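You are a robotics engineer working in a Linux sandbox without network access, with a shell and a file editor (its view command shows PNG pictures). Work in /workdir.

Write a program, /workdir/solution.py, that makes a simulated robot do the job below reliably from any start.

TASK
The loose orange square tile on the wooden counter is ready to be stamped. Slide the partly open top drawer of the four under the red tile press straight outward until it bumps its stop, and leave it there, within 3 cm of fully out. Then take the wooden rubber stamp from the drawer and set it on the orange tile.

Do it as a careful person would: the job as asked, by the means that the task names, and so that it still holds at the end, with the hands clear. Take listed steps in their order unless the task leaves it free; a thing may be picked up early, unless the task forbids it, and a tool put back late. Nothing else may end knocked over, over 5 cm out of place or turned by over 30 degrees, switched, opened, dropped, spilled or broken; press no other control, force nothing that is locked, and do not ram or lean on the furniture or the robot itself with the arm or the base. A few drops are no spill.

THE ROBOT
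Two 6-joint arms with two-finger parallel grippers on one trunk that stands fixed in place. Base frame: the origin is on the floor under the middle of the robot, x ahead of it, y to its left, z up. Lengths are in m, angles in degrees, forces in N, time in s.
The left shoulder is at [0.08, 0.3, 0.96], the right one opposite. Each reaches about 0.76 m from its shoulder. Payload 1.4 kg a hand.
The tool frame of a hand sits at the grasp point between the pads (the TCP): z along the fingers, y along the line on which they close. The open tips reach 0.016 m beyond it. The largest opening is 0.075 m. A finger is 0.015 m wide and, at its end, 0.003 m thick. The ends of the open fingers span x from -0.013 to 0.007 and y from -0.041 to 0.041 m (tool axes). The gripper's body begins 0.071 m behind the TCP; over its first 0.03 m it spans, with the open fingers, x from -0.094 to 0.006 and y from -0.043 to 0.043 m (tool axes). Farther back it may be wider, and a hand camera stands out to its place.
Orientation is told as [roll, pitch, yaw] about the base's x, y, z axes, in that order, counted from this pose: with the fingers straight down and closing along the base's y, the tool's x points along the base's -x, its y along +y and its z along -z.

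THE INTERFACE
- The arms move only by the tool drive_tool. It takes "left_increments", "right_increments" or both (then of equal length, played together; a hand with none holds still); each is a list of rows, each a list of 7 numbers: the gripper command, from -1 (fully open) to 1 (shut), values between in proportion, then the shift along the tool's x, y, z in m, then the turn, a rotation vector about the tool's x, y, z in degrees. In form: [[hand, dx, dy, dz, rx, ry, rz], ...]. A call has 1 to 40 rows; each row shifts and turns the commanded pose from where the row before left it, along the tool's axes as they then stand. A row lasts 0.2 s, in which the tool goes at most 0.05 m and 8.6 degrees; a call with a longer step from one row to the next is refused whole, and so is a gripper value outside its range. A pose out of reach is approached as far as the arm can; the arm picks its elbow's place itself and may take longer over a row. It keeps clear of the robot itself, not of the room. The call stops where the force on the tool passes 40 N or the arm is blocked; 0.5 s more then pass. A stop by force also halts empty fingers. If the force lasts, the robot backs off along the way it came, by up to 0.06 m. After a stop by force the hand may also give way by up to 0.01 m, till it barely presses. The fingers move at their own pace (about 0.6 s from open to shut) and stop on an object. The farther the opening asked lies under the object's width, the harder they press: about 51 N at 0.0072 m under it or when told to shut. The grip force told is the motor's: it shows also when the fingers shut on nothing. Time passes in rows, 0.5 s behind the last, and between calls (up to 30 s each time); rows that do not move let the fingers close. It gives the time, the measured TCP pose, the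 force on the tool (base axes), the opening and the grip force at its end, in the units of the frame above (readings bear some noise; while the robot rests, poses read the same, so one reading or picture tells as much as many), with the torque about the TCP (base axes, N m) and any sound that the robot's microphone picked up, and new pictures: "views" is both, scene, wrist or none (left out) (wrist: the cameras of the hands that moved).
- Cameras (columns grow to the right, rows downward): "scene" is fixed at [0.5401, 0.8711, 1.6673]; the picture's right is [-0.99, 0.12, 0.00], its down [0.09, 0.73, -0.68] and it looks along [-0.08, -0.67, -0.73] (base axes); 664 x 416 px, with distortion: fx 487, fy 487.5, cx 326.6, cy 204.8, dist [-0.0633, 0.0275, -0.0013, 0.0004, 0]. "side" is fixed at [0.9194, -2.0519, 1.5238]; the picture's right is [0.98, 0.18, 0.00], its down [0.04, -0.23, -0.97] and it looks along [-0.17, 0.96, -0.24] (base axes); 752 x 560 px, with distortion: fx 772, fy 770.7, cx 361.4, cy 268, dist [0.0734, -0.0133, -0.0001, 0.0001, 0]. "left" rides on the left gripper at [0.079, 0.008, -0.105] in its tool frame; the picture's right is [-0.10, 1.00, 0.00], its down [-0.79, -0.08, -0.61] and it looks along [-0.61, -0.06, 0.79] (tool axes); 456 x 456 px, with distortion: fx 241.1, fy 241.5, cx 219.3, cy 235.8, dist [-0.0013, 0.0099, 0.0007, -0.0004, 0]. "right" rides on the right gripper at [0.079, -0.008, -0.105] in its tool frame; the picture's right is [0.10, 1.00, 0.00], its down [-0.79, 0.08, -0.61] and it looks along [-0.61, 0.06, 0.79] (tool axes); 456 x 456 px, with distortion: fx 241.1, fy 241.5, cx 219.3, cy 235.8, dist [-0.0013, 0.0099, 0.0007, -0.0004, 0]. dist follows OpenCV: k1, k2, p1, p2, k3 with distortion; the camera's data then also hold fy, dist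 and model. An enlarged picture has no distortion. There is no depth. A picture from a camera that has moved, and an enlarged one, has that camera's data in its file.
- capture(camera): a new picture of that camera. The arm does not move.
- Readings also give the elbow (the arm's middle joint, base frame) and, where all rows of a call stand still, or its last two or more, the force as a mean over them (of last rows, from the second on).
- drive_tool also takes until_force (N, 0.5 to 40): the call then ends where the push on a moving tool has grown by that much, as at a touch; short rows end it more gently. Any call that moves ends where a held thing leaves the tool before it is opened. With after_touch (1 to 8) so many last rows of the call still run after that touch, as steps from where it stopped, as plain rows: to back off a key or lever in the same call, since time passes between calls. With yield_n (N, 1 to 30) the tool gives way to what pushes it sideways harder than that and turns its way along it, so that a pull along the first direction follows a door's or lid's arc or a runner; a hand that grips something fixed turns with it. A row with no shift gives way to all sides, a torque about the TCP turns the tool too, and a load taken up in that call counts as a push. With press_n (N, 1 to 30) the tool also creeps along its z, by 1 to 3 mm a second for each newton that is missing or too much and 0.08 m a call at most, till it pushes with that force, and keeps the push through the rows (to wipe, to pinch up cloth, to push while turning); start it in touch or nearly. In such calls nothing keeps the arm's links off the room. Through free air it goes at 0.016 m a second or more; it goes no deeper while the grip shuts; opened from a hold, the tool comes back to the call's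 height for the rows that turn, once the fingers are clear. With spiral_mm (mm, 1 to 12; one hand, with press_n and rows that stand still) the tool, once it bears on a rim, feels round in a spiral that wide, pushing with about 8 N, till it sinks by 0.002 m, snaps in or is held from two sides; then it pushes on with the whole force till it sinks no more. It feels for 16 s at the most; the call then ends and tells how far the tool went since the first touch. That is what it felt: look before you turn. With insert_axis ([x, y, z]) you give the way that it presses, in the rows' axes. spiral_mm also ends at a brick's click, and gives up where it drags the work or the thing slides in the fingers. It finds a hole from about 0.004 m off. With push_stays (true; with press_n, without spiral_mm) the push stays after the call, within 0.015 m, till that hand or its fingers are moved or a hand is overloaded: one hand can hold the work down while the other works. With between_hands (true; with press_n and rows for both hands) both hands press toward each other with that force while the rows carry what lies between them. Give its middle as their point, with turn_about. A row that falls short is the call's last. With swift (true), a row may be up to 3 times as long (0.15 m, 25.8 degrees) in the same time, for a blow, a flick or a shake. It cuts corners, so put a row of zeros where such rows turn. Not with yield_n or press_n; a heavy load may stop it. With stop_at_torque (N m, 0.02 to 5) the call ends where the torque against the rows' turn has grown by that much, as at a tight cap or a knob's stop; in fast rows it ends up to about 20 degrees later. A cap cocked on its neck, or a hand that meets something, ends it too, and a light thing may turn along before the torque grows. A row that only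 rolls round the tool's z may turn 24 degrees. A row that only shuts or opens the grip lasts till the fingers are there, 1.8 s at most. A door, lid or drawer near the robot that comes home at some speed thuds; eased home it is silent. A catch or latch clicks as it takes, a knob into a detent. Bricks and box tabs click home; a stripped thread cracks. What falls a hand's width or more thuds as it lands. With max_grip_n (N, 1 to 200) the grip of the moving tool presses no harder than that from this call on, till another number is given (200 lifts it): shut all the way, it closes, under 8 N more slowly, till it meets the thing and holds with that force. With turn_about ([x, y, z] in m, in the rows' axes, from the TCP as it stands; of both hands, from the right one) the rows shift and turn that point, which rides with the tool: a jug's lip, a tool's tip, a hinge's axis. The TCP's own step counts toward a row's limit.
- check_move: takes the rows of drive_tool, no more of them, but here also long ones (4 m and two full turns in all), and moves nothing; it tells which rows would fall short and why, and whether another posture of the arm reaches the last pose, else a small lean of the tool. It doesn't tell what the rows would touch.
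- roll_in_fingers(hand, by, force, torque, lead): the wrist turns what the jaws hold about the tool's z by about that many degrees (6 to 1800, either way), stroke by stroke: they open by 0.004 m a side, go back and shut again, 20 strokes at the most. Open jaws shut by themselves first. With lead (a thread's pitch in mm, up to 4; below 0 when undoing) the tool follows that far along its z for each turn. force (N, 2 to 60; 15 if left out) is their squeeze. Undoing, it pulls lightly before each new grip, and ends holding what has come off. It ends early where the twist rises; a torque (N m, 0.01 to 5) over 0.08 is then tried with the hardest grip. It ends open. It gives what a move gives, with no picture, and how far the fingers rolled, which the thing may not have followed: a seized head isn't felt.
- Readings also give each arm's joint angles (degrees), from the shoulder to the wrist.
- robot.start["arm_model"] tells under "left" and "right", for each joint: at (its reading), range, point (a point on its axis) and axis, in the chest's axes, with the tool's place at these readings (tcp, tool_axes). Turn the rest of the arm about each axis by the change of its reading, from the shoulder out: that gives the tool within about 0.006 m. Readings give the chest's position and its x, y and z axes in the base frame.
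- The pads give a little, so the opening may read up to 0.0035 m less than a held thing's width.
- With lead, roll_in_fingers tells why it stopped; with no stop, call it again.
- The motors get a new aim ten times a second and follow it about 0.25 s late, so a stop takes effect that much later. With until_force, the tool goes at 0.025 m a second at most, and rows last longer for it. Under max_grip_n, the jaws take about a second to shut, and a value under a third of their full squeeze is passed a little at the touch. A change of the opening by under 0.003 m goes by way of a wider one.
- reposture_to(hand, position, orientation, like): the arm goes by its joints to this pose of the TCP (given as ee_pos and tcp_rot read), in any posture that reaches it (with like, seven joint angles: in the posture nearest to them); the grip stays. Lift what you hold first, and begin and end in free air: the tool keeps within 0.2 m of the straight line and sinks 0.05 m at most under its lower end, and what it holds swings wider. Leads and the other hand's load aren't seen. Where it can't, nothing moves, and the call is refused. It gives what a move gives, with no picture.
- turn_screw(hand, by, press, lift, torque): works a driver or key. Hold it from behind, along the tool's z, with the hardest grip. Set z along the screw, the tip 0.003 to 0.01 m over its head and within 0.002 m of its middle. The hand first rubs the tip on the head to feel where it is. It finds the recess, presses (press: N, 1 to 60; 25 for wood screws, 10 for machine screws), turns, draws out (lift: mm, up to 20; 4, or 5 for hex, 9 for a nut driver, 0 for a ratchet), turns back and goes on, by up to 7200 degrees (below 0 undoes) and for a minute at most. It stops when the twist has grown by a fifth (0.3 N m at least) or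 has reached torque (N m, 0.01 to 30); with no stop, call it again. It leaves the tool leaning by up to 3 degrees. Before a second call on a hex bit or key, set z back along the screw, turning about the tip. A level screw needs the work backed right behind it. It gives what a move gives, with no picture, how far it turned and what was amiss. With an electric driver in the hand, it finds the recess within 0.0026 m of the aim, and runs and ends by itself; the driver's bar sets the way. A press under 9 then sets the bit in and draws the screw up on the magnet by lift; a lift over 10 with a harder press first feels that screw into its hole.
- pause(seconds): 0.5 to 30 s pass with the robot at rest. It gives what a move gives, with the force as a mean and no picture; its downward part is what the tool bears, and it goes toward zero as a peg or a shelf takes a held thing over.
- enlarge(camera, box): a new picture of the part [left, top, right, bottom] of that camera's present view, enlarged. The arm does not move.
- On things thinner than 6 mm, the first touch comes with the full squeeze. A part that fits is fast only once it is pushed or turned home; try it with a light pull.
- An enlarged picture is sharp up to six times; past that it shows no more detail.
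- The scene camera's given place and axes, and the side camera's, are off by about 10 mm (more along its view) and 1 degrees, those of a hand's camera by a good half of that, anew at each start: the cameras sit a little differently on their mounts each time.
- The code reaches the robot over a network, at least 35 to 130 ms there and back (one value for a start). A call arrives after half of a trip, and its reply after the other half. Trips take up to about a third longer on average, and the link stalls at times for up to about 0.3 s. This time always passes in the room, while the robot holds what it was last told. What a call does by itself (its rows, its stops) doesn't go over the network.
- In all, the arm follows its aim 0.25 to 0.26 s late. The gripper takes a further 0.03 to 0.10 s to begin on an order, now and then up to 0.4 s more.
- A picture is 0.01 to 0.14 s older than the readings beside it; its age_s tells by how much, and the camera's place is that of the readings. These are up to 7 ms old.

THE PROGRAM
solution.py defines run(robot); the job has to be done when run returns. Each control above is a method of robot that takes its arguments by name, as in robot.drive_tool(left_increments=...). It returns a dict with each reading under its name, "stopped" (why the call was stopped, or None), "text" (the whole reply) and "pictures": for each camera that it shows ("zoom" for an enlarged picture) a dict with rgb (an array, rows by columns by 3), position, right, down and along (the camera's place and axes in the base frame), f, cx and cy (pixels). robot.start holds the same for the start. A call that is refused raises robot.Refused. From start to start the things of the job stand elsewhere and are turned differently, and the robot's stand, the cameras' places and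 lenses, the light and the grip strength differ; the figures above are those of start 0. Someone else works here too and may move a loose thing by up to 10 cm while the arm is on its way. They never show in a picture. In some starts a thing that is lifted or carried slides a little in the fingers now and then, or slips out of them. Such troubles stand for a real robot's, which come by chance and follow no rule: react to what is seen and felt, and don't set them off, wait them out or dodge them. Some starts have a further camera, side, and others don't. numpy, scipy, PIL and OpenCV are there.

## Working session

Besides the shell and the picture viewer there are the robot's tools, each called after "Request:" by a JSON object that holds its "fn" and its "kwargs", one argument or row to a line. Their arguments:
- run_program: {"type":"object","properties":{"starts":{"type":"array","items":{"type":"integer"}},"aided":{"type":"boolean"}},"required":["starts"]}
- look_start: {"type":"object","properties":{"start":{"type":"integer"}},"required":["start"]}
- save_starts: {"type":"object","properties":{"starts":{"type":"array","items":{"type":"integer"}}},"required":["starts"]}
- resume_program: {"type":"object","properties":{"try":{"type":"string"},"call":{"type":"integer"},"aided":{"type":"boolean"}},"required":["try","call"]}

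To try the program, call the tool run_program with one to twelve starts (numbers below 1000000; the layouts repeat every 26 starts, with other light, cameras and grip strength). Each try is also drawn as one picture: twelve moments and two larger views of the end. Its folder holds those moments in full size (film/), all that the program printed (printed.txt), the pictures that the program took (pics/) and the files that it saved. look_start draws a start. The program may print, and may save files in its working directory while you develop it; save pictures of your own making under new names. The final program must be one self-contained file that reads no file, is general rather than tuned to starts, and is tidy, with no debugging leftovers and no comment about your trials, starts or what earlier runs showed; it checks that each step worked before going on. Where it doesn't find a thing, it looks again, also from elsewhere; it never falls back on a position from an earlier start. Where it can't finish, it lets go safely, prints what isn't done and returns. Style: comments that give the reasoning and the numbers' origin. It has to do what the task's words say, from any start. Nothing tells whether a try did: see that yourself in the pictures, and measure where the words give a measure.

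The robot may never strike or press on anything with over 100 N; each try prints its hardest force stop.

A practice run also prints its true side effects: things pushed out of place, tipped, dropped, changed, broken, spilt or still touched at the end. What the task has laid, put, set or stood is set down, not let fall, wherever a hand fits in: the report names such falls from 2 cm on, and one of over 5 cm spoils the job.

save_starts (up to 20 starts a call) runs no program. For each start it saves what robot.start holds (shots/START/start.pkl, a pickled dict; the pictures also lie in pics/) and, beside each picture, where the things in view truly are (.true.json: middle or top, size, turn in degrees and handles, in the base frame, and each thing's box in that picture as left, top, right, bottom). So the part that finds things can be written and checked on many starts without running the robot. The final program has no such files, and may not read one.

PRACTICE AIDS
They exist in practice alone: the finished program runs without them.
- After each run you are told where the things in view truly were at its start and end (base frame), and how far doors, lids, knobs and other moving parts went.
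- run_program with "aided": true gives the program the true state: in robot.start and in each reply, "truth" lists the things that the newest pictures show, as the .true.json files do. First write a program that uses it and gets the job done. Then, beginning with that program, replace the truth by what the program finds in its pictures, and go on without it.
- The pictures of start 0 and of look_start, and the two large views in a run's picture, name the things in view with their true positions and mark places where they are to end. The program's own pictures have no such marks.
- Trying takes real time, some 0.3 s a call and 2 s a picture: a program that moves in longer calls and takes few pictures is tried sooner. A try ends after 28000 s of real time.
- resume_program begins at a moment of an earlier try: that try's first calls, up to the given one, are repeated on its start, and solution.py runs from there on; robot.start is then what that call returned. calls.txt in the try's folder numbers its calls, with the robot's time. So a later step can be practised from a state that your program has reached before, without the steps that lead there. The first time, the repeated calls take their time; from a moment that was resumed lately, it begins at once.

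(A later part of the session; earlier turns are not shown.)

```bash
cd /workdir && sed -n 1213,1650p solution.py; ls dev; cat build.sh
```

```text
class Job:
    def __init__(self, robot):
        self.left, self.right = self.arms = Arm(robot, 'left'), Arm(robot, 'right')
        self.stand = None           # the robot's x, y and yaw, once the furniture is found
        self.opening = TRAVEL / 4   # a partly open drawer, until it is measured
        self.bumped = False
        self.tile = self.stamp = None
        self.tile_is_fresh = False  # the tile has been seen since the stamp set off toward it
        self.taken_from = None      # the stamp's pose and the left hand's when it was gripped
        self.trail = []             # the left arm's joints since then
        self.left_to_do = 'the drawer is not out at its stop and the stamp is not on the tile'

    @property
    def boxes(self):
        return obstacles(self.opening, self.tile)

    # ------------------------------------------------------------------------------------ looking

    def note(self, arm, view):
        """Add the hand's pose, as this view shows it, to the calibration, if it fits the rest."""
        axes = view.axes @ arm.mount_axes.T
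        arm.sightings.append((arm.joints, view.eye - axes @ arm.mount, axes))
        self.stand = calibrate(self.arms, self.stand)
        if not arm.misled or len(arm.sightings) < 3:
            return True
        arm.sightings.pop()
        self.stand = calibrate(self.arms, self.stand)
        return False

    def look(self, arm, measure=False):
        """Take a picture and find the camera's pose in it; with measure, the drawer's opening too.

        A picture with too few edges in it keeps the pose that the calibration expects.
        """
        view = arm.picture()
        view.mask_hand(arm.mount, arm.mount_axes)
        expected = view.eye, view.axes
        if arm.sightings:
            view.axes = room_axes(view, view.axes, SMALL_TURNS, 0.015)
        else:
            view.axes = room_axes(view, view.axes, LARGE_TURNS, 0.06)
            view.eye = search_eye(view, [view.eye])[1]
        view.opening = None
        if measure and fit_edges(view, FIXED_EDGES, furniture_boxes(self.opening), 0.006) > CLEAR_FIT:
            view.opening = find_opening(view, np.arange(0, TRAVEL + 0.03, 0.002))
            self.opening = self.opening if view.opening is None else view.opening
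        boxes = furniture_boxes(self.opening)
        if not (fit_edges(view, furniture_edges(self.opening), boxes, 0.006) > CLEAR_FIT
                and self.note(arm, view)):
            view.eye, view.axes = expected
        if arm.cast is None:
            arm.cast = colour_cast(view, boxes)
        if arm.cast is not None:
            view.cast = arm.cast
        return view

    def go(self, arm, goal):
        """Move by a clear way to the joints goal. Returns whether the arm got there."""
        boxes = self.boxes
        if self.stamp and not arm.load:
            points = stamp_points(self.stamp)
            boxes = np.vstack([boxes, [np.c_[points.min(0), points.max(0)]]])
        path = plan_route(arm, goal, boxes)
        return path is not None and not arm.follow(path)

    def views_of(self, arm, targets, rounds=3, **options):
        """Pictures of each target in turn, each round from elsewhere."""
        places = [viewpoints(arm, np.array(target), self.boxes) for target in targets]
        for _ in range(rounds):
            for place in places:
                goal = next(place, None)
                if goal is not None and self.go(arm, goal):
                    yield self.look(arm, **options)

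    def find_furniture(self):
        """Raise both hands and look ahead, then further to either side, till the drawers show."""
        for arm in self.arms:
            position, axes = arm.pose()
            # Straight up and a little back: the hands start level with the counter.
            arm.follow(arm.straight(position + [-0.03, 0, 0.12], axes))
        for side in (0, 25, -25, -50):
            # The left camera looks down on a counter; the right one, lower, across at its front.
            self.left.follow(self.left.solve(np.array([0.42, 0.3, 1.1]), pointing(side - 5, 52)))
            self.right.follow(self.right.solve(np.array([0.42, -0.2, 1]), pointing(side + 35, 48)))
            for arm in self.arms:
                arm.mount = find_mount([arm.first_view, arm.picture()], arm.mount, arm.mount_axes)
            if any(self.recognise(arm) for arm in (self.right, self.left)):
                return
        raise Unfinished('the drawers under the press were not found')

    def recognise(self, arm):
        """Search this hand's picture for the furniture, wherever it stands and however turned."""
        view = arm.picture()
        view.mask_hand(arm.mount, arm.mount_axes)
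        eye, axes = view.eye, view.axes
        tilts = turn(grid(steps(0.135, 0.027), steps(0.135, 0.027), [0]))
        turns = about(UP, steps(np.pi / 4, 0.027))[:, None] @ tilts
        upright = room_axes(view, axes, turns.reshape(-1, 3, 3), np.inf)
        # Edges fix the turn only up to quarter turns; the camera faces the front in two of them.
        cells = grid(np.arange(-0.85, -0.1, 0.1), np.arange(-0.65, 0.7, 0.1), [eye[2]])
        found = []
        for view.axes in about(UP, np.arange(4) * np.pi / 2) @ upright:
            if view.axes[0, 2] > 0:
                found.append((*search_eye(view, cells), view.axes))
        _, view.eye, view.axes = max(found, key=lambda one: one[0])
        if fit_edges(view, FIXED_EDGES, furniture_boxes(self.opening), 0.006) < CLEAR_FIT:
            return False
        yaw = turn_of(view.axes @ axes.T)[2]
        self.stand = np.r_[(view.eye - about(UP, yaw) @ eye)[:2], yaw]
        self.note(arm, view)
        return True

    def measure_drawer(self):
        """Measure the opening with the right camera, from where it is or else from elsewhere."""
        if self.look(self.right, measure=True).opening is None:
            front = [(FACE_X - self.opening, 0, HANDLE_Z + 0.08)]
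            if all(view.opening is None for view in self.views_of(self.right, front, measure=True)):
                raise Unfinished('the top drawer was not found')

    def spot_tile(self, view):
        tile = find_tile(view, furniture_boxes(self.opening))
        if tile:
            self.tile, self.tile_is_fresh = tile, True
        return tile is not None

    def spot_stamp(self, view):
        stamp = find_stamp(view, self.opening, self.tile, self.stamp)
        self.stamp = stamp or self.stamp
        return stamp is not None

    def seek_tile(self):
        """Look where the tile was last seen, then along the counter."""
        targets = [self.tile[0]] if self.tile else []
        targets += [(0.12, y, TILE_Z) for y in (0.18, -0.05)] + [(0.3, 0.2, TILE_Z)]
        if not any(self.spot_tile(view) for view in self.views_of(self.left, targets)):
            raise Unfinished('the orange tile was not found')

    def confirm_stamp(self):
        """Look from one place after another till a view agrees with the stamp's last pose."""
        for view in self.views_of(self.left, [self.stamp[0] + 0.02 * UP]):
            foot, axes = self.stamp
            tile_seen = self.spot_tile(view)
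            if (self.spot_stamp(view) and length(self.stamp[0] - foot) < 0.025
                    and self.stamp[1][:, 2] @ axes[:, 2] > 0.9):
                if foot[2] > COUNTER_Z - 0.02 and not tile_seen:
                    self.seek_tile()
                return True
        return False

    def seek_stamp(self):
        """Look where the stamp was last seen, then all over the drawer and on the counter."""
        if self.stamp and self.confirm_stamp():
            return
        targets = [(x, y, FLOOR_Z + 0.02) for x in (-0.06, -0.25) for y in (0.1, -0.1)]
        targets += [(0.1, y, TILE_Z) for y in (0.2, -0.05)]
        if not any(self.spot_stamp(view) for view in self.views_of(self.left, targets)):
            raise Unfinished('the stamp was not found')
        self.confirm_stamp()

    # --------------------------------------------------------------------------------- the drawer

    def drawer_is_out(self):
        """The stop has been felt, and the drawer is seen within half of the 3 cm that are allowed."""
        return self.bumped and self.opening > TRAVEL - 0.015

    def open_drawer(self):
        for _ in range(4):
            if self.drawer_is_out():
                return
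            if self.grip_handle():
                self.pull()
            self.release_handle()
            self.rest_right_hand()
            self.measure_drawer()
        if not self.drawer_is_out():
            raise Unfinished('the drawer would not come out')

    def grip_handle(self):
        arm = self.right
        plan = plan_pull(arm, self.opening, self.boxes)
        if plan is None:
            raise Unfinished("the drawer's handle is out of reach")
        axes, y = plan

        def short_of_bar(distance):
            return [-self.opening, y, HANDLE_Z] - axes @ (PINCH + distance * UP)

        arm.open_to(BAR_WIDTH)
        if not self.go(arm, arm.solve(short_of_bar(0.13), axes)):
            return False
        self.look(arm, measure=True)
        if arm.settle(short_of_bar(STAND_OFF), axes, 0.01, 0.025):
            return False
        self.look(arm)
        if arm.settle(short_of_bar(0.02), axes, 0.006) or arm.settle(short_of_bar(0), axes, 0.003):
            return False
        arm.open_to(0)
        return 0.007 < arm.width < 0.018        # the bar is 12 mm thick

    def pull(self):
        """Pull briskly, giving way sideways, to 25 mm short of the stop; then creep up to it."""
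        arm = self.right
        start = arm.pose()[0][0] + self.opening
        if TRAVEL - self.opening > 0.03:
            arm.slide((self.opening + 0.025 - TRAVEL) * INWARD, 0.015, yield_n=8)
        for _ in range(4):
            self.opening = start - arm.pose()[0][0]
            if self.opening < TRAVEL - 0.06 or arm.width < 0.007:
                return
            # 15 N is more than the runners and the joints' friction take.
            stopped = arm.slide(-0.04 * INWARD, 0.002, until_force=15)
            self.opening = start - arm.pose()[0][0]
            if stopped and arm.width > 0.007 and self.opening > TRAVEL - 0.01:
                self.bumped = True
                return

    def release_handle(self):
        arm = self.right
        arm.open_to(BAR_WIDTH)
        position, axes = arm.pose()
        clear = position - 0.045 * axes[:, 2]
        arm.follow(np.vstack([arm.straight(clear, axes),
                              arm.straight(clear + 0.12 * UP, axes, (clear, axes))]), 0.025)
        arm.grip = -1.0

    def rest_right_hand(self):
        """By its shoulder it is out of the left arm's way and looks into the drawer."""
        arm = self.right
        rest = arm.base + arm.base_axes @ (arm.chain.points[1] + [0.28, -0.03, 0.12])
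        x, y, _ = -self.opening / 3 * INWARD - rest
        if not self.go(arm, arm.solve(rest, pointing(np.degrees(np.arctan2(y, x)) - 15, 55))):
            raise Unfinished('the right hand could not leave the drawer')

    # ---------------------------------------------------------------------------------- the stamp

    def stamp_is_set(self):
        """Standing, with its whole foot on the tile."""
        foot, axes = self.stamp
        return (upright(axes) and abs(foot[2] - TILE_Z) < 0.015
                and min(inside_tile(foot + axes @ corner, self.tile) for corner in STAMP_BLOCK) > 0)

    def move_stamp(self):
        self.spot_stamp(self.look(self.right))
        for _ in range(8):
            if not self.tile_is_fresh:
                self.seek_tile()
            self.seek_stamp()
            if self.stamp_is_set():
                return
            place = self.close_in()
            if place and self.take_knob():
                place = self.carry_to_tile() if upright(place[1][0]) else self.carry(place)
                if place:
                    self.set_down(place)
            self.put_back()
            self.leave_stamp()
        raise Unfinished('the stamp was not seen to stand on the tile after eight tries')

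    def close_in(self):
        """Bring the pads round the knob, with a look at each stage: the stamp may be moved.

        Returns the place that the grip is meant for, or None if the pads didn't get there.
        """
        arm = self.left
        arm.open_to(KNOB_WIDTH)
        for _ in range(4):
            planned = self.stamp
            # The last standing place leaves nothing in reserve for a shift in the fingers.
            *places, last = standing_places(arm, self.tile)
            places += [*turning_places(arm, planned, self.tile), last]
            place, axes = plan_grip(arm, planned, places, self.boxes)
            if not self.go(arm, arm.solve(knob_grip(planned, axes) - STAND_OFF * axes[:, 2], axes)):
                return None
            for distance in (0.03, 0):
                view = self.look(arm)
                # At the last stage the counter's edge may hide most of it; the look before then holds.
                in_view = distance or view.sees(stamp_points(self.stamp), self.boxes).mean() > 0.5
                if not self.spot_stamp(view) and in_view:
                    return None
                if length(knob_grip(self.stamp, axes) - knob_grip(planned, axes)) > 0.012:
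                    break
                target = knob_grip(self.stamp, axes) - distance * axes[:, 2]
                if arm.settle(target, axes, 0.002 + distance / 15):
                    return None
            else:
                return place
        return None

    def take_knob(self):
        """Grip the knob and lift it clear. Returns whether the stamp came along."""
        arm = self.left
        position, axes = arm.pose()
        arm.open_to(0)
        if not 0.015 < arm.width < 0.034:       # the knob is 26 mm thick
            return False
        arm.load = gripped(self.stamp, position, axes)
        self.taken_from, self.trail = (self.stamp, (position, axes)), []
        return self.haul(arm.straight(*lifted(position, axes)), 0.01)

    def haul(self, path, step):
        """Move with the stamp and see how it then sits in the fingers. False unless both arrive."""
        arm = self.left
        stopped = arm.follow(path, step)
        self.trail += list(path[:length(path - arm.joints).argmin() + 1])
        if not self.still_held():
            return False
        view = self.look(arm)
        self.spot_tile(view)
        position, axes = arm.pose()
        self.stamp = follow_held_stamp(view, arm.load_pose(), axes[:, 1], self.opening, self.tile)
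        arm.load = (self.stamp[0] - position) @ axes, axes.T @ self.stamp[1]
        return not stopped

    def still_held(self):
        """If the fingers have shut, the stamp is taken to have fallen on what is beneath them."""
        arm = self.left
        if not arm.load:
            return False
        arm.open_to(0)
        if arm.width < 0.008:
            x, y, z = arm.pose()[0]
            self.stamp = np.array([x, y, COUNTER_Z if x > 0 and z > COUNTER_Z else FLOOR_Z]), np.eye(3)
            arm.load = None
        return arm.load is not None

    def carry(self, *places):
        """Bring the stamp just over the first of the places in reach. Returns that one, or None."""
        arm = self.left
        for place in places:
            path = plan_carry(arm, arm.joints, arm.load, place, self.boxes)
            if path is not None:
                return place if self.haul(path, 0.025) else None
        return None

    def carry_to_tile(self):
        """Bring the stamp upright over the tile, as seen from there. Returns the place, or None."""
        arm = self.left
        # A tile that doesn't show may have been moved. The camera looks ahead past the stamp, so it
        # is looked for from these places, ahead and to the left as the fingers point.
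        lookouts = [(-0.08, 0), (0, 0.08), (0.07, 0.08), (0, -0.08), (-0.15, 0)]
        self.tile_is_fresh = False
        for attempt in range(5):
            aimed_at = self.tile[0]
            place = self.carry(*standing_places(arm, self.tile))
            if not place:
                return None
            # Let go at a tilt of up to 30 degrees, it would still settle on its foot.
            if (self.tile_is_fresh and length(self.tile[0] - aimed_at) < 0.02
                    and self.stamp[1][2, 2] > np.cos(np.radians(10 + 3 * attempt))):
                return place[0] + self.tile[0] - aimed_at, place[1]
            ahead = unit(arm.pose()[1][:, 2] * [1, 1, 0])
            while arm.load and lookouts and not self.tile_is_fresh:
                shift = np.c_[ahead, np.cross(UP, ahead)] @ lookouts.pop(0)
                self.carry((place[0] + shift, place[1]))
            if not (arm.load and self.tile_is_fresh):
                return None
        return None

    def put_back(self):
        """Take a stamp that is still in the hand back the way it came, and set it down there."""
        arm = self.left
        for _ in range(3):
            if not self.still_held():
                return
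            # The first two rows are the lift off the surface; lower() comes down more gently.
            trail = np.array(self.trail[2:] or self.trail[-1:])
            if not arm.follow(trail[length(trail - arm.joints).argmin()::-1], 0.02):
                break
        # The hand makes up for a swing of the stamp, but only by 20 degrees: room is scarce there.
        stamp, tool = self.taken_from
        righted = holding(arm.load, *stamp)
        swing = np.degrees(length(turn_of(righted[1] @ tool[1].T)))
        self.lower(stamp, righted if swing < 20 else tool)

    def set_down(self, place):
        """Lower the held stamp into this place, turned no more than need be."""
        arm = self.left
        foot, choices = place
        likeness = (choices * arm.load_pose()[1]).sum((1, 2))
        stamp = foot, choices[likeness.argmax()]
        self.lower(stamp, holding(arm.load, *stamp))

    def lower(self, stamp, tool):
        """Bring stamp and hand down to these poses. A hand that doesn't get there holds on."""
        arm = self.left
        position, axes = tool
        arm.settle(position + 0.012 * UP, axes, 0.004, 0.008)
        if self.still_held() and length(arm.pose()[0] - position) < HOVER:
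            arm.touch_down()
            if self.still_held():
                self.stamp, arm.load = stamp, None

    def leave_stamp(self):
        """Open the left hand and draw it back along the fingers, as far as that is clear."""
        arm = self.left
        arm.open_to(KNOB_WIDTH)
        arm.load = None
        position, axes = arm.pose()
        path = arm.straight(position - STAND_OFF * axes[:, 2], axes)
        gaps = arm.clearance(np.vstack([arm.joints, path]), self.boxes, KNOB_WIDTH)
        clear = np.logical_and.accumulate(gaps[1:] > min(gaps[0] - 0.003, 0.005))
        if clear.any():
            arm.follow(path[clear], 0.012)
        arm.grip = -1.0

    def run(self):
        self.find_furniture()
        self.measure_drawer()
        self.spot_tile(self.look(self.left))
        self.open_drawer()
        self.left_to_do = 'the stamp is not on the tile'
        self.move_stamp()
        self.left_to_do = 'the drawer has come off its stop'
        self.measure_drawer()
        self.open_drawer()

    def let_go(self):
        """Leave nothing in the hands, and the hands clear of what they held."""
        self.put_back()
        if self.left.grip > -1:
            self.leave_stamp()
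        if self.right.grip > -1:
            self.release_handle()


def run(robot):
    job = Job(robot)
    try:
        job.run()
        print('The drawer is out at its stop and the stamp stands on the tile.')
    except (Unfinished, robot.Refused) as trouble:
        print(f'Not done: {job.left_to_do}, because {trouble}.')
        with suppress(robot.Refused):
            job.let_go()
a1.py
a2.py
a3.py
a4.py
a5.py
a6.py
a7.py
b_old.py
base.py
base2.py
cam.py
d_old.py
data.py
drop.py
e1.py
e2.py
e3.py
e4.py
e5.py
e_old.py
ed.py
g1.py
k2.py
kin.py
lay.pkl
lay.py
lg.py
lying1.pkl
lying2.pkl
m0.png
m1.png
m2.png
mont.py
n1.npy
n2.npy
o1.txt
o2.txt
old.pkl
p1.py
sh.sh
sol_before.py
solution_024.py
solution_030.py
stale.py
t1.py
t10.py
t11.py
t12.py
t13.py
t14.py
t2.py
t3.py
t4.py
t5.py
t6.py
t7.py
t8.py
t9.py
tab.py
tail.py
u1.py
u10.py
u2.py
u3.py
u4.py
u5.py
u6.py
u7.py
u8.py
u9.py
v.png
views.pkl
views2.pkl
w1.py
w2.py
w3.py
w4.py
w5.py
w6.py
w7.py
w8.py
w9.py
x1.py
x2.py
x3.py
x4.py
x5.py
x6.py
x7.py
y1.py
y2.py
y3.py
y4.py
y5.py
y6.py
y7.py
y8.py
y9.py
z1.py
z2.py
#!/bin/sh
# ./build.sh [dev]
cd /workdir; cat src/a_geometry.py src/b_vision.py src/c_arm.py src/d_plan.py src/e_job.py > solution.py
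[ "$1" = dev ] && cat dev/tail.py >> solution.py
python -m py_compile solution.py
```

```bash
cd /workdir && cat dev/tail.py; cat runs/032_start335/pics/045_left.json; sed -n 228,716p solution.py
```

```text
# ---- development hooks
import pickle as _pk, time as _tm, functools as _ft, traceback as _tb
np.set_printoptions(precision=3,suppress=True,linewidth=220)
_LOG=[]; _T=[0.]; _depth=[0]; _TRUE={}
def _dbg(*a):
    with open('dbg.txt','a') as f: print('%5.1f'%_T[0],' '*_depth[0],*a,file=f)
class _Rob:
    def __init__(s,r): s.r=r; s.start=r.start; s.Refused=r.Refused; s.n=0; s.see(r.start)
    def see(s,r):
        t=r.get('truth',[]); t=t['things'] if isinstance(t,dict) else t
        for x in t: _TRUE[x['name']]=x
        if 'o' not in _TRUE and 'top counter drawer' in _TRUE:
            d=_TRUE['top counter drawer']; _TRUE['o']=np.array([*(np.array(d['handles'][0][:2])+d['now']*2**-.5),0])
    def __getattr__(s,k):
        def f(**kw):
            r=getattr(s.r,k)(**kw); s.n+=1; _T[0]=r.get('time_s',_T[0]); s.see(r); s.last=r if k!='capture' else getattr(s,'last',None)
            if r.get('stopped'): _dbg('STOP call',s.n,r['stopped'][:150],[r[h+'_force'] for h in('left','right') if h+'_increments' in kw])
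            if 'sound' in r['text'] or 'heard' in r['text']: _dbg('SOUND',[l for l in r['text'].split('\n') if 'sound' in l or 'heard' in l])
            return r
        return f
_C45=about(UP,np.pi/4)
def _true(name):
    x=_TRUE.get(name)
    return '' if x is None or 'o' not in _TRUE else 'TRUE %s yaw %s tilt %s'%((np.array(x['centre'])-_TRUE['o'])@_C45,x['yaw']-45,x['tilt'])
def _ang(R):
    az=np.degrees(np.arctan2(R[1,2],R[0,2])); dip=np.degrees(-np.arcsin(R[2,2])); r=np.degrees(turn_of(pointing(az,dip).T@R)[2]); return 'az %.0f dip %.0f roll %.0f slant %.0f'%(az,dip,r,np.degrees(np.arcsin(R[2,1])))
def _st(p): return None if p is None else 'mid %s tilt %.0f yaw %.0f'%(p[0]+p[1][:,2]*.0355,np.degrees(np.arccos(min(1,p[1][2,2]))),np.degrees(np.arctan2(p[1][1,0],p[1][0,0])))
def _wrap(owner,name,say,before=False):
    f=owner[name] if isinstance(owner,dict) else getattr(owner,name)
    def g(*a,**k):
        if before: _dbg('>',name); _depth[0]+=1
        t=_tm.process_time()
        try: r=f(*a,**k)
        finally: _depth[0]-=before
        s=say(r,*a,**k); t=_tm.process_time()-t
        if s is not None: _dbg(name,s,'(%.1fs)'%t if t>1 else '')
        return r
    owner.__setitem__(name,g) if isinstance(owner,dict) else setattr(owner,name,g)
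_G=globals(); _S={}
_wrap(_G,'fit_edges',lambda r,*a,**k:_S.__setitem__('fit',r))
_wrap(StampMatch,'fit',lambda r,*a,**k:_S.__setitem__('ov',max(_S.get('ov',0),r[0])))
_pic=Arm.picture
def _picture(s):
    v=_pic(s); v.exp=(v.eye,v.axes); v.call=s.robot.n; return v
Arm.picture=_picture
def _look(v,job,arm,**k):
    _LOG.append(dict(call=v.call,hand=arm.hand,view={a:(b.astype(np.uint8) if a=='free' else b) for a,b in vars(v).items()},opening=job.opening,tile=job.tile,stamp=job.stamp,load=arm.load,pose=arm.pose(),true=dict(_TRUE),mount=(arm.mount,arm.mount_axes)))
    return '%s #%d fit %.2f d %s mm %.1f deg op %s'%(arm.hand[0],v.call,_S['fit'],((v.eye-v.exp[0])*1000).round().astype(int),np.degrees(length(turn_of(v.axes@v.exp[1].T))),'%.3f'%v.opening if v.opening is not None else '')
_wrap(Job,'look',_look)
_wrap(Job,'recognise',lambda r,j,a:'%s %s fit %.2f'%(r,j.stand,_S['fit']))
_wrap(Job,'spot_stamp',lambda r,j,v:'%s ov %.2f %s %s'%(r,_S.pop('ov',0),_st(j.stamp) if r else '',_true('rubber stamp')))
_wrap(Job,'spot_tile',lambda r,j,v:'%s %s'%(j.tile[0],_true('terracotta tile')) if r else 'no')
_wrap(Job,'haul',lambda r,j,*a:'held %s w %.4f ov %.2f %s %s'%(r,j.left.width,_S.pop('ov',0),_st(j.stamp),_true('rubber stamp')))
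_wrap(_G,'plan_carry',lambda r,a,*x:'None' if r is None and a.load else None)
_wrap(Arm,'touch_down',lambda r,a:'-> %s F %s %s | %s'%(a.pose()[0],a.robot.last['left_force'],_true('rubber stamp'),a.robot.last['text'][:100].replace('\n',' ')))
_wrap(Job,'note',lambda r,*a:None if r else 'REJECTED')
_wrap(Job,'go',lambda r,j,a,g:None if r else 'FAILED')
_wrap(_G,'plan_pull',lambda r,*a:r and '%s y %.2f'%(_ang(r[0]),r[1]))
_wrap(_G,'plan_grip',lambda r,a,s,sp,b,**k:'to %s %s %s gap %.3f q %s'%(r[0][0],len(r[0][1]),_ang(r[1]),a.clearance(a.solve(knob_grip(s,r[1]),r[1])[None],b,KNOB_WIDTH)[0],np.degrees(a.solve(knob_grip(s,r[1]),r[1])).round()))
_wrap(Arm,'settle',lambda r,a,p,R,*x:'%s err %s mm %.1f deg'%(a.hand[0],((a.pose()[0]-p)*1000).round(1),np.degrees(length(turn_of(a.pose()[1]@R.T)))))
_wrap(Arm,'slide',lambda r,a,s,*x,**k:'%s %s -> %s F %s'%(a.hand[0],s,a.pose()[0],a.robot.last[a.hand+'_force']))
_wrap(Arm,'open_to',lambda r,a,w:'%s %.4f at %s %s'%(a.hand[0],a.width,a.pose()[0],_ang(a.pose()[1])) if w==0 and not a.load else None)
for _n in ('find_furniture','grip_handle','pull','release_handle','seek_stamp','seek_tile','close_in','carry_to_tile','put_back','lower','leave_stamp'):
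    _wrap(Job,_n,lambda r,*a,**k:None,True)
_MOV=[]; _fol=Arm.follow; _drv=Arm.drive
def _drive(s,rows,**k):
    _S['rows']=np.array(rows); return _drv(s,rows,**k)
def _follow_log(s,path,step=0.035):
    q0=s.joints; n=s.robot.n; r=_fol(s,path,step); path=np.atleast_2d(path); _MOV.append(dict(call=n+1,hand=s.hand,q0=q0,path=path,q1=s.joints,rows=_S['rows'],stopped=r))
    e=np.degrees(s.joints-path[-1]); m=s.chain.margin(path).min()
    if abs(e).max()>5 or m<0: _dbg('follow',s.hand[0],'#%d'%(n+1),'err',e.round(),'margin %.0f'%m,'end',np.degrees(path[-1]).round())
    return r
Arm.drive=_drive; Arm.follow=_follow_log
_run=run
def run(robot):
    try: _run(_Rob(robot))
    except Exception: _dbg(_tb.format_exc()); raise
    finally: _pk.dump(_LOG,open('log.pkl','wb')); _pk.dump(_MOV,open('mov.pkl','wb'))
{"position": [0.3687, 0.2321, 1.0583], "right": [0.3933, 0.9194, 0.0108], "down": [0.4401, -0.1985, 0.8758], "along": [0.8072, -0.3396, -0.4826], "f": 241.1, "cx": 219.3, "cy": 235.8, "fy": 241.5, "dist": [-0.0013, 0.0099, 0.0007, -0.0004, 0], "model": "radial", "age_s": 0.049}# ---------------------------------------------------------------------------------------- pictures

def sample(image, pixels):
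    return map_coordinates(image, [pixels[..., 1], pixels[..., 0]], order=1, output=float)


def disc(size):
    return cv2.getStructuringElement(cv2.MORPH_ELLIPSE, (size, size))


class View:
    """A hand camera's picture without its distortion.

    eye and axes, the camera's pose in the furniture's frame, are filled in once they are known.
    """

    def __init__(self, picture, width):
        self.focal = np.array([picture['f'], picture.get('fy', picture['f'])], float)
        self.centre = np.array([picture['cx'], picture['cy']], float)
        self.size = np.array(picture['rgb'].shape[1::-1])
        lens = np.vstack([np.c_[np.diag(self.focal), self.centre], UP])
        source = cv2.initUndistortRectifyMap(
            lens, np.array(picture.get('dist', np.zeros(5)), float), None, lens,
            tuple(map(int, self.size)), cv2.CV_32FC2)[0]
        self.rgb = cv2.remap(np.ascontiguousarray(picture['rgb']), source, None, cv2.INTER_CUBIC,
                             borderMode=cv2.BORDER_REPLICATE)
        self.free = ((source > 2) & (source < self.size - 3)).all(-1).astype(np.float32)
        self.width = width
        self.eye = self.axes = None
        self.cast = np.zeros(2)     # what this camera and the lamps add to every tint

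    def pixels(self, points):
        """Where points, given in the camera's frame, show."""
        return points[..., :2] / np.maximum(points[..., 2:], 1e-3) * self.focal + self.centre

    def project(self, points):
        return self.pixels((points - self.eye) @ self.axes)

    def rays(self, pixels):
        flat = (pixels - self.centre) / self.focal
        return unit(np.concatenate([flat, np.ones_like(flat[..., :1])], -1))

    def mask_hand(self, mount, mount_axes):
        """Take what the camera's own fingers and palm cover out of the usable part."""
        finger = np.vstack([FINGER_OUTLINE, grid([-0.06, 0.008], [0, 0.023], [-0.05, -0.068])])
        palm = grid([-0.09, 0.008], [-0.05, 0.05], [-0.055, -0.09])
        covered = np.zeros(self.free.shape, np.uint8)
        for part in (*both_fingers(finger, self.width), palm):
            corners = np.clip(self.pixels((part - mount) @ mount_axes), -3000, 3000)
            cv2.fillConvexPoly(covered, cv2.convexHull(corners.astype(np.int32)), 1)
        covered[int(self.pixels(([0.008, 0, -0.072] - mount) @ mount_axes)[1]):] = 1
        self.free[cv2.dilate(covered, np.ones((7, 7), np.uint8)) > 0] = 0

    def sees(self, points, boxes):
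        return (sample(self.free, self.project(points)) > 0.9) & ~hidden(self.eye, points, boxes)

    def tints(self):
        """log(red/green) and log(green/blue) of each pixel: as shown, and of the light itself.

        The pictures are gamma coded, and up to 4 % of white is taken off all three channels. So
        dark things are shown in deep colours, while the light's own tint is alike in sun and shade.
        """
        shown = cv2.GaussianBlur(self.rgb.astype(np.float32), (0, 0), 0.6)
        light = (shown / 269 + 0.052) ** 2.4
        least = np.minimum(light.min(2, keepdims=True), 0.04)
        light += 0.4 * np.sqrt(least) - least
        return -np.diff(np.log(shown + 4)) - self.cast / 2.25, -np.diff(np.log(light)) - self.cast

    def cut_off(self):
        """The pixels that are too bright for their red to be known."""
        return self.rgb[..., 0] > 250


def find_mount(views, mount, mount_axes):
    """The camera's true place in the tool frame, from the outline of the dark, open fingers.

    Only the fingers are dark in all of the views. The told place can be 15 mm off.
    """
    bright = np.max([cv2.GaussianBlur(v.rgb.max(2).astype(np.float32), (0, 0), 0.7)
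                     for v in views], 0)
    third = len(bright) // 3
    bright = np.clip((bright - np.percentile(bright[third:2 * third], 5)) / 100, 0, 1)
    along = np.linspace(0, len(FINGER_OUTLINE) - 1, 33)
    outline = np.array([np.interp(along, range(len(c)), c) for c in FINGER_OUTLINE.T]).T
    outline = both_fingers(outline, views[0].width)

    def contrast(places):
        pixels = views[0].pixels((outline - np.atleast_2d(places)[:, None, None]) @ mount_axes)
        outward = unit(np.gradient(pixels, axis=2))[..., ::-1] * [[[-1.5, 1.5]], [[1.5, -1.5]]]
        return (sample(bright, pixels + outward) - sample(bright, pixels - outward)).mean((1, 2))

    places = mount + grid(steps(0.02, 0.002), steps(0.016, 0.001), steps(0.026, 0.002))
    best = places[contrast(places).argmax()]
    fit = minimize(lambda place: -contrast(place)[0], best, method='Nelder-Mead',
                   options={'initial_simplex': best + 0.001 * np.eye(4, 3), 'xatol': 1e-4})
    # A true outline has a contrast of 0.6 or more on this scale.
    return fit.x if -fit.fun > 0.35 else mount


# --------------------------------------------------------------------------- finding the furniture

def room_axes(view, guess, turns, doubt):
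    """The camera's axes that make the most straight edges run along x, y or z.

    The search tries the guess turned by each of turns; doubt (radians) is how good the guess is.
    """
    found = [np.zeros((0, 2, 2))]
    for grey in (cv2.cvtColor(view.rgb, cv2.COLOR_RGB2GRAY), view.rgb[..., 2].copy()):
        grey = cv2.resize(grey, None, fx=2, fy=2, interpolation=cv2.INTER_CUBIC)
        ends = cv2.createLineSegmentDetector(cv2.LSD_REFINE_STD, 0.6, 0.6, 1.0).detect(grey)[0]
        if ends is not None:
            found.append(ends.reshape(-1, 2, 2) / 2 - 0.25)
    ends = np.vstack(found)
    sizes = length(ends[:, 0] - ends[:, 1])
    keep = (sizes > 14) & (sample(view.free, np.linspace(ends[:, 0], ends[:, 1], 7)).mean(0) > 0.6)
    if keep.sum() < 4:
        return guess
    rays, sizes = view.rays(ends[keep]), sizes[keep]
    normals, middles = unit(np.cross(rays[:, 0], rays[:, 1])), unit(rays.sum(1))

    def misses(axes):
        """The angle by which each edge misses the vanishing point of each axis."""
        return np.abs(axes @ normals.T) / np.sqrt(np.maximum(1 - (axes @ middles.T) ** 2, 0.05))

    tried = turns @ guess
    votes = np.exp(-0.5 * (misses(tried).min(1) / 0.025) ** 2) @ sizes
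    axes = tried[(votes - 10 * (length(turn_of(turns)) / doubt) ** 2).argmax()]
    for tolerance in (0.03, 0.02, 0.015, 0.01, 0.01, 0.007, 0.007, 0.007):
        miss = misses(axes)
        weights = sizes ** 2 * np.exp(-0.5 * (miss.min(0) / (tolerance + 0.25 / sizes)) ** 2)
        planes, directions = normals @ axes.T, np.eye(3)[miss.argmin(0)]
        slopes = np.cross(planes, directions)
        pull = (slopes.T * weights) @ (planes * directions).sum(1)
        pull += turn_of(axes @ guess.T) / doubt ** 2
        stiffness = (slopes.T * weights) @ slopes + np.eye(3) * (50 + doubt ** -2)
        axes = turn(-np.linalg.solve(stiffness, pull)) @ axes
    return axes


def edge_maps(view):
    """For x, y and z: how clearly an edge runs along that axis at each pixel, from 0 to 1."""
    logs = cv2.GaussianBlur(np.log(view.rgb.astype(np.float32) + 25), (0, 0), 0.7)
    dx, dy = cv2.Sobel(logs, -1, 1, 0) / 8, cv2.Sobel(logs, -1, 0, 1) / 8
    pixels = np.indices(view.size).T
    maps = []
    for axis in view.axes:
        run = unit(axis[:2] * view.focal + (view.centre - pixels) * axis[2] + 1e-9)
        x, y = run[..., :1], run[..., 1:]
        across = np.maximum(np.abs(dy * x - dx * y) - 1.5 * np.abs(dx * x + dy * y), 0).max(2)
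        maps.append(across / (across + 0.025) * view.free)
    return np.array(maps, np.float32)


def blurred(maps, pixels):
    return np.array([cv2.GaussianBlur(one, (0, 0), pixels) for one in maps])


def edge_points(view, eye, edges, boxes):
    """Points six pixels apart on the edges that show from eye, with each one's axis and edge."""
    spans = edges[:, 1] - edges[:, 0]
    points = edges[:, :1] + np.linspace(0, 1, 601)[1::2, None] * spans[:, None]
    pixels = view.pixels((points - eye) @ view.axes)
    marks = np.cumsum(np.minimum(length(np.gradient(pixels, axis=1)), 6), 1) // 6
    edge, step = np.nonzero(np.diff(marks, prepend=0) > 0)
    points, keep = points[edge, step], sample(view.free, pixels[edge, step]) > 0.9
    # An edge that barely shows past a nearer one would be matched to that one, which is stronger.
    for shift in 0.012 * np.vstack([np.eye(3), -np.eye(3)]):
        keep[keep] = ~hidden(eye + shift, points[keep], boxes)
    return points[keep], np.abs(spans).argmax(1)[edge[keep]], edge[keep]


def edge_strength(view, maps, points, runs, eyes, axes, order=1):
    pixels = view.pixels((points - eyes[..., None, :]) @ axes)
    where = [np.broadcast_to(runs, pixels.shape[:-1]), pixels[..., 1], pixels[..., 0]]
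    return map_coordinates(maps, where, order=order)


def search_eye(view, cells):
    """The camera's place, given its axes, in one of the 0.1 m wide cells with these middles.

    Returns the evidence and the place. Each point of an edge counts for the edge strength beyond
    0.2, which is what a point gets by chance.
    """
    maps = blurred(edge_maps(view), 2.5)
    boxes = furniture_boxes(TRAVEL / 4)
< truncated lines 266-302 >
...}).x
    view.eye, view.axes = pose(x)
    return strength(x)


def find_opening(view, openings):
    """Which of the openings the top drawer shows, or None if it doesn't show clearly."""
    maps = blurred(edge_maps(view), 1.5)
    # Only edges across the runners move in the picture.
    edges = DRAWER_EDGES[DRAWER_EDGES[:, 0, 0] == DRAWER_EDGES[:, 1, 0]]
    evidence = []
    for opening in openings:
        boxes = furniture_boxes(opening)
        points, runs, _ = edge_points(view, view.eye, edges - opening * INWARD, boxes)
        evidence.append((edge_strength(view, maps, points, runs, view.eye, view.axes) - 0.2).sum())
    return openings[np.argmax(evidence)] if max(evidence) > 10 else None


# ------------------------------------------------------------------ finding the tile and the stamp
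# Tints under white light, to about 0.05:   counter       tile          stamp's block its knob
#   of the light                            (0.36, 0.42)  (0.83, 0.7)   (0.61, 1.1)   (1.02, 1.1)
#   as shown, where well lit                (0.18, 0.22)  (0.44, 0.48)  (0.33, 0.9)   (0.61, 1.8)
# The ruler has less red than the block; the press and the pencil have more than the knob.

def colour_cast(view, boxes):
    """How far this camera's tints are from those under white light, going by the counter."""
    points = grid(np.arange(0.01, 0.6, 0.01), np.arange(-0.3, 0.28, 0.01), [COUNTER_Z])
    columns, rows = view.project(points[view.sees(points, boxes)]).astype(int).T
    if len(rows) < 500:
        return None
    red, yellow = view.tints()[1][rows, columns].T
    # Warm light raises both tints, the red to about 1.1 times the yellow.
    red = np.where(view.cut_off()[rows, columns], np.maximum(red, 1.1 * yellow), red)
    return np.median([red, yellow], 1) - [0.36, 0.42]


def within(values, low, high, softness=0.03):
    return expit((values - low) / softness) * expit((high - values) / softness)


class Colours:
    """How much each pixel of a view looks like each thing, from 0 to 1."""

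    def __init__(self, view):
        self.shown, light = view.tints()
        red, yellow = np.moveaxis(light, -1, 0)
        self.block = within(red, 0.46, 1) * within(yellow, 0.85, 3)
        self.block *= expit((yellow - red - 0.22) / 0.04)
        self.orange = np.where(view.cut_off(), within(yellow, 0.54, 3),
                               within(red, 0.66, 1.3) * within(yellow, 0.48, 3) * (1 - self.block))
        self.tile = self.orange * np.where(view.cut_off(), 1, within(yellow, 0.52, 0.93))
        press = expit((red - yellow - 0.4) / 0.04) * expit((red - 0.8) / 0.04)
        # The knob has the tile's hue and glints; what sets it off is that it is dark.
        red, yellow = np.moveaxis(self.shown, -1, 0)
        self.stamp = expit((yellow - red - 0.25) / 0.05) * within(red, 0.2, 0.85) * (1 - press)


def find_tile(view, boxes):
    """The pose of the middle of the tile's top, or None.

    The counter is redrawn from above, and a square that is orange inside and not orange around
    is tried at each place and turn. What the hand, the press or the stamp hide counts for nothing.
    """
    cell = 0.0025
    xs, ys = np.arange(-0.06, 0.62, cell), np.arange(-0.5, 0.34, cell)
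    colours, orange, seen = Colours(view), 1, 1
    # A place is in the tile only if it looks orange both on the counter and at the tile's height.
    for level in (COUNTER_Z, TILE_Z):
        points = grid(xs, ys, [level])
        pixels = view.project(points)
        orange = np.minimum(orange, sample(colours.orange, pixels))
        block = sample(colours.block * (1 - colours.orange), pixels)
        seen = np.minimum(seen, view.sees(points, boxes) * (1 - block))
    seen *= unit(view.eye - points)[:, 2] > 0.22        # a glancing view smears the outline
    orange, seen = (a.reshape(len(xs), -1).astype(np.float32) for a in (orange * seen, seen))
    offsets = grid(steps(0.1, cell), steps(0.1, cell))
    turns, fits = about(UP, np.radians(np.arange(0, 90, 3))), []
    for axes in turns:
        reach = np.abs(offsets @ axes[:2, :2]).max(1).reshape(81, 81) - TILE_SIDE / 2
        inside, rim = (m / m.sum() for m in (reach < 0, (reach > 0.003) & (reach < 0.018)))
        fits.append(cv2.filter2D(2 * orange - seen, -1, inside - 0.5 * rim,
                                 borderType=cv2.BORDER_CONSTANT).ravel())
    fits = np.array(fits)
    # The whole tile with its surroundings would score 1.5. A third of it will do, if all the
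    # places that fit nearly as well lie close together.
    near = points[fits.max(0) > fits.max() - 0.04]
    middle = near.mean(0)
    tile = middle, turns[fits.max(1).argmax()]
    inside = inside_tile(points, tile) > 0
    if (fits.max() < 0.4 or length(near - middle).max() > 0.012
            or orange.ravel()[inside].sum() < 0.8 * seen.ravel()[inside].sum()):
        return None
    return tile


class StampMatch:
    """Compares the stamp's outline with the picture around one point, redrawn at 1.5 mm a cell."""
    CELLS, CELL = 110, 0.0015

    def __init__(self, view, colours, middle, boxes, level, tile):
        self.eye, distance = view.eye, length(middle - view.eye)
        ahead = (middle - view.eye) / distance
        right = unit(np.cross(view.axes[:, 1], ahead))
        self.axes = np.c_[right, np.cross(ahead, right), ahead]
        self.focal = distance / self.CELL
        cells = np.indices((self.CELLS, self.CELLS)).T.reshape(-1, 2) - self.CELLS / 2
        rays = np.c_[cells / self.focal, np.ones(len(cells))] @ self.axes.T
        # Nothing beneath the surface at level, which the stamp is on or over, can hide it.
        depth = np.minimum(distance, abs(view.eye[2] - level - 0.005) / np.maximum(-rays[:, 2], 1e-6))
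        points = view.eye + rays * depth[:, None]
        self.seen = view.sees(points, boxes).reshape(self.CELLS, -1, 1).astype(np.float32)
        pixels = view.project(points).reshape(self.CELLS, -1, 2)
        tint = np.dstack([sample(layer, pixels) for layer in np.moveaxis(colours.shown, -1, 0)])
        tint = np.minimum(tint, 0.8)
        likeness, block, orange, clay = (sample(layer, pixels)[..., None] for layer in (
            colours.stamp, colours.block, colours.orange, colours.tile))
        # The shaded sides of the press and the shade on the tile can't be told from the knob, so
        # cells that look like them, with them behind, count for nothing.
        on_press = hidden(view.eye, view.eye + 2 * rays, RED_PARTS).reshape(block.shape)
        self.seen[on_press & (np.maximum(likeness, orange) > 0.2) & (block < 0.5)] = 0
        behind = view.eye + rays * ((view.eye[2] - TILE_Z) / np.maximum(-rays[:, 2:], 1e-6))
        on_tile = inside_tile(behind, tile).reshape(clay.shape) > -0.015 if tile else False
        clay = (clay > 0.3) & on_tile
        self.seen[clay & (likeness > 0.2)] = 0
        # Blur and glints eat into what surely is the stamp, so the cells around that count by how
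        # far their tint has gone from the background's toward the stamp's.
        sure = binary_fill_holes((likeness * self.seen)[..., 0] > 0.5)[..., None] * self.seen
        around = cv2.dilate(sure, disc(11))[..., None]

        def spread(where, cells):
            weight = cv2.GaussianBlur(where, (0, 0), cells)[..., None]
            return cv2.GaussianBlur(tint * where, (0, 0), cells) / (weight + 1e-9)

        behind, stamp = spread(self.seen * (1 - around), 5), spread(sure, 2)
        share = ((tint - behind) * (stamp - behind)).sum(-1) / (length(stamp - behind) ** 2 + 1e-4)
        covered = expit((share - 0.45) / 0.1) * (around * np.maximum(self.seen * ~clay, sure))[..., 0]
        knob = expit((np.where(share > 0.8, tint[..., 0], stamp[..., 0]) - 0.46) / 0.03)
        self.block = (block * self.seen)[..., 0]
        self.picture = np.dstack([covered, covered * knob * (1 - self.block)])

    def draw(self, foot, axes):
        """Two layers: the cells that the stamp covers, and those in which its knob shows."""
        canvas = np.zeros((3 * self.CELLS, 3 * self.CELLS, 2), np.uint8)
        parts = [(STAMP_BLOCK, (255, 0)), (STAMP_NECK, (255, 255)), (STAMP_HEAD, (255, 255))]
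        from_below = (self.eye - foot) @ axes[:, 2] < STAMP_BLOCK[:, 2].max()
        for points, colour in parts[::-1] if from_below else parts:
            local = (points @ axes.T + foot - self.eye) @ self.axes
            cells = local[:, :2] / np.maximum(local[:, 2:], 0.01) * self.focal + self.CELLS / 2
            corners = cv2.convexHull(np.round((3 * cells + 1) * 16).astype(np.int32))
            cv2.fillConvexPoly(canvas, corners, colour, shift=4)
        return cv2.resize(canvas, self.seen.shape[:2], interpolation=cv2.INTER_AREA) / 255

    def overlap(self, foot, axes):
        """Intersection over union of the drawing and of what the picture shows near it."""
        drawn = self.draw(foot, axes)
        near = cv2.dilate(drawn[..., 0], np.ones((11, 11)))[..., None]
        shown = drawn * self.seen
        union = np.maximum(shown, self.picture * near).sum()
        return np.minimum(shown, self.picture).sum() / max(union, 0.45 * drawn.sum(), 1)

    def block_area(self, foot, axes):
        """The area of the drawn block that shows the block's colour."""
        drawn = self.draw(foot, axes)
        return ((drawn[..., 0] - drawn[..., 1]) * self.block).sum() * self.CELL ** 2

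    def fit(self, foot, axes, shifts, turns):
        """The overlap and the pose nearby that fits best.

        shifts and turns (about the knob) are the ways it can move, each as long as it is in doubt.
        """
        def pose(x):
            turned = turn(x[len(shifts):] @ turns) @ axes
            return foot + (axes - turned) @ KNOB + x[:len(shifts)] @ shifts, turned

        def misfit(x, blur):
            difference = self.draw(*pose(x)) * self.seen - self.picture
            return cv2.GaussianBlur(difference, (0, 0), blur)[::2, ::2].ravel()

        nudges = np.diag(np.r_[0.001 / length(shifts), 0.04 / length(turns)])
        x, prior = np.zeros(len(nudges)), 0.1 * np.eye(len(nudges))
        for blur in (4, 4, 3, 2, 2, 1.2, 1.2, 1.2):
            slopes = np.array([(misfit(x + n, blur) - misfit(x - n, blur)) / (2 * n.sum())
                               for n in nudges])
            x -= np.linalg.solve(slopes @ slopes.T + prior, slopes @ misfit(x, blur) + prior @ x)
        return self.overlap(*pose(x)), pose(x)


def supports(opening):
    """The surfaces that the stamp can rest on, as (height, x range, y range)."""
    return [(FLOOR_Z, (0.0568 - opening, 0.54 - opening), (-0.2154, 0.2154)),
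            (COUNTER_Z, *COUNTER[:2]), (0.93, *PRESS_BASE[:2])]


def inside_tile(points, tile):
    """How far inside the tile's rim points are, seen from above."""
    return TILE_SIDE / 2 - np.abs((points - tile[0]) @ tile[1])[..., :2].max(-1)


def stamp_guesses(view, colours, opening, tile):
    """For each patch of the block's colour and each way to rest there: the stamp at all turns."""
    mask = (colours.block * view.free > 0.5).astype(np.uint8)
    mask = cv2.morphologyEx(mask, cv2.MORPH_OPEN, disc(3))
    _, _, stats, pixels = cv2.connectedComponentsWithStats(mask)
    areas, spins = stats[:, cv2.CC_STAT_AREA], about(UP, np.radians(np.arange(0, 360, 15)))
    patches = 1 + np.argsort(-areas[1:])[:5]
    for patch, (level, xs, ys), rest in product(patches, supports(opening), STAMP_RESTS):
        ray = view.axes @ view.rays(pixels[patch])
        height = 0.01 * rest[2, 2] - (STAMP_POINTS @ rest[2]).min()      # of the block's middle
        distance = (level + height - view.eye[2]) / min(ray[2], -1e-6)
        if tile and level == COUNTER_Z:
            nearer = distance + (TILE_Z - level) / min(ray[2], -1e-6)
            distance = nearer if inside_tile(view.eye + nearer * ray, tile) > -0.005 else distance
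        middle = view.eye + distance * ray
        # The block shows 5 to 18 square centimetres, less if it is partly hidden.
        if (distance > 0.05 and 1.5e-4 < areas[patch] * (distance / view.focal[0]) ** 2 < 25e-4
                and box_distance(middle, (xs, ys, (0, 2))) < 0.02):
            yield [(middle - 0.01 * axes[:, 2], axes) for axes in spins @ rest]


def find_stamp(view, opening, tile, last):
    """The pose of the stamp's foot where it stands or lies on the furniture, or None.

    Its last pose is tried too, since from close by the knob may hide the block.
    """
    colours = Colours(view)
    found = [(0.68, None)]      # the stamp overlaps by 0.75 or more, other wooden things by 0.6
    for poses in [[last]] * bool(last) + list(stamp_guesses(view, colours, opening, tile)):
        middle = np.mean([foot + 0.035 * axes[:, 2] for foot, axes in poses], 0)
        level = stamp_points(poses[0])[:, 2].min()
        match = StampMatch(view, colours, middle, furniture_boxes(opening), level, tile)
        overlaps = [match.overlap(*pose) for pose in poses]
        if max(overlaps) > 0.35:
            found.append(match.fit(*poses[np.argmax(overlaps)], 0.02 * np.eye(2, 3), UP[None]))
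    return max(found, key=lambda one: one[0])[1]


def follow_held_stamp(view, stamp, closing, opening, tile):
    """The pose of the held stamp, which may have slid or swung in the fingers from where it was."""
    foot, axes = stamp
    knob = foot + axes @ KNOB
    match = StampMatch(view, Colours(view), (foot + knob) / 2, furniture_boxes(opening),
                       foot[2] - 0.02, tile)
    best = max(match.overlap(foot, axes), 0.72) + 0.03, stamp
    least_area = max(match.block_area(foot, axes), 2e-4)
    # It swings most easily about the line on which the pads close. The round knob fits at any swing,
    # so a new pose must show the block, and fit better by 0.03 and by 0.1 for each radian of turn.
    for swung in about(closing, np.radians([0, -25, 25, -50, 50])) @ axes:
        overlap, pose = match.fit(knob - swung @ KNOB, swung,
                                  0.004 * match.axes.T[:2], 0.3 * np.eye(3))
        merit = overlap - 0.1 * length(turn_of(pose[1] @ axes.T))
        if merit > best[0] and match.block_area(*pose) > least_area:
            best = merit, pose
    return best[1]

# -------------------------------------------------------------------------------------------- arms

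JOINTS = [0, 1, 3, 4, 5, 6]     # the third of the seven readings belongs to no joint
FULL_WIDTH = 0.075
# The arm is straight where the elbow reads 14 degrees; any nearer to that, it can lose its way.
STRETCHED = np.radians(20)
# Friction leaves the joints 0.15, 0.8, 0.4, 0.4, 0.3 and 0.3 degrees behind their command, as
# measured in free moves. Three quarters of that is commanded ahead, which can't overshoot.
LAG = 0.75 * np.radians([0.15, 0.8, 0.4, 0.4, 0.3, 0.3])
# The usual size of an arm's errors, from many pictures: six joint offsets, a turn of the camera on
# the hand and a shift of the whole arm.
USUAL_ERRORS = np.r_[np.radians([0.7, 0.3, 0.2, 2.2, 1.8, 2.4, 0.4, 0.4, 0.2]), [0.006] * 3]
```

```bash
cd /workdir && ./build.sh dev && wc -l solution.py
```

```text
1727 solution.py
```

Request:
{"fn": "run_program", "kwargs": {
  "starts": [335],
  "aided": true
}}

```text
start 335: the program ran to its end; ended at 125 s after 69 calls; force stops 0; side effects: none; picture: runs/033_start335/film.png
truly, at the start (base frame, m): top counter drawer middle [0.784, 0.171, 0.779], slid to 0.1 (shut 0.0, open 0.475); rubber stamp middle [0.856, 0.415, 0.795], turned 34.0 degrees; terracotta tile middle [0.566, 0.271, 0.915], turned -59.0 degrees; round-end wooden modelling tool middle [0.732, 0.346, 0.762], turned 45.0 degrees; pointed wooden modelling tool middle [0.774, 0.303, 0.762], turned 47.0 degrees; press ram middle [0.785, 0.247, 1.048], slid to -0.0 (shut 0.0, open 0.05); slant-end wooden modelling tool middle [0.817, 0.261, 0.762], turned 49.0 degrees
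truly, at the end (base frame, m): top counter drawer middle [0.519, -0.094, 0.779], slid to 0.4749 (shut 0.0, open 0.475); rubber stamp middle [0.572, 0.288, 0.956], turned 45.0 degrees; terracotta tile middle [0.594, 0.284, 0.915], turned -53.0 degrees; press ram middle [0.785, 0.247, 1.048], slid to -0.0 (shut 0.0, open 0.05); round-end wooden modelling tool middle [0.467, 0.081, 0.762], turned 45.0 degrees; pencil middle [0.53, -0.153, 0.763], turned 48.0 degrees; pointed wooden modelling tool middle [0.509, 0.038, 0.762], turned 47.0 degrees; press lever middle [0.88, 0.236, 1.218], turned to -0.0 degrees (shut 0.0, open 100.0); slant-end wooden modelling tool middle [0.552, -0.004, 0.762], turned 49.0 degrees
truly, parts that move: top counter drawer slides from 0 (shut) to 475 (open) mm: 100 at the start, 99.9 to 474.9 on the way, 474.9 at the end; press ram slides from 0 (shut) to 50 (open) mm: -0 at the start, -0 to -0 on the way, -0 at the end; second counter drawer slides from 0 (shut) to 475 (open) mm: 0 at the start, 0 to 0 on the way, 0 at the end; third counter drawer slides from 0 (shut) to 475 (open) mm: 0 at the start, 0 to 0 on the way, 0 at the end; press lever turns from 0 (shut) to 100 (open) degrees: -0 at the start, -0 to -0 on the way, -0 at the end
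The drawer is out at its stop and the stamp stands on the tile.
```

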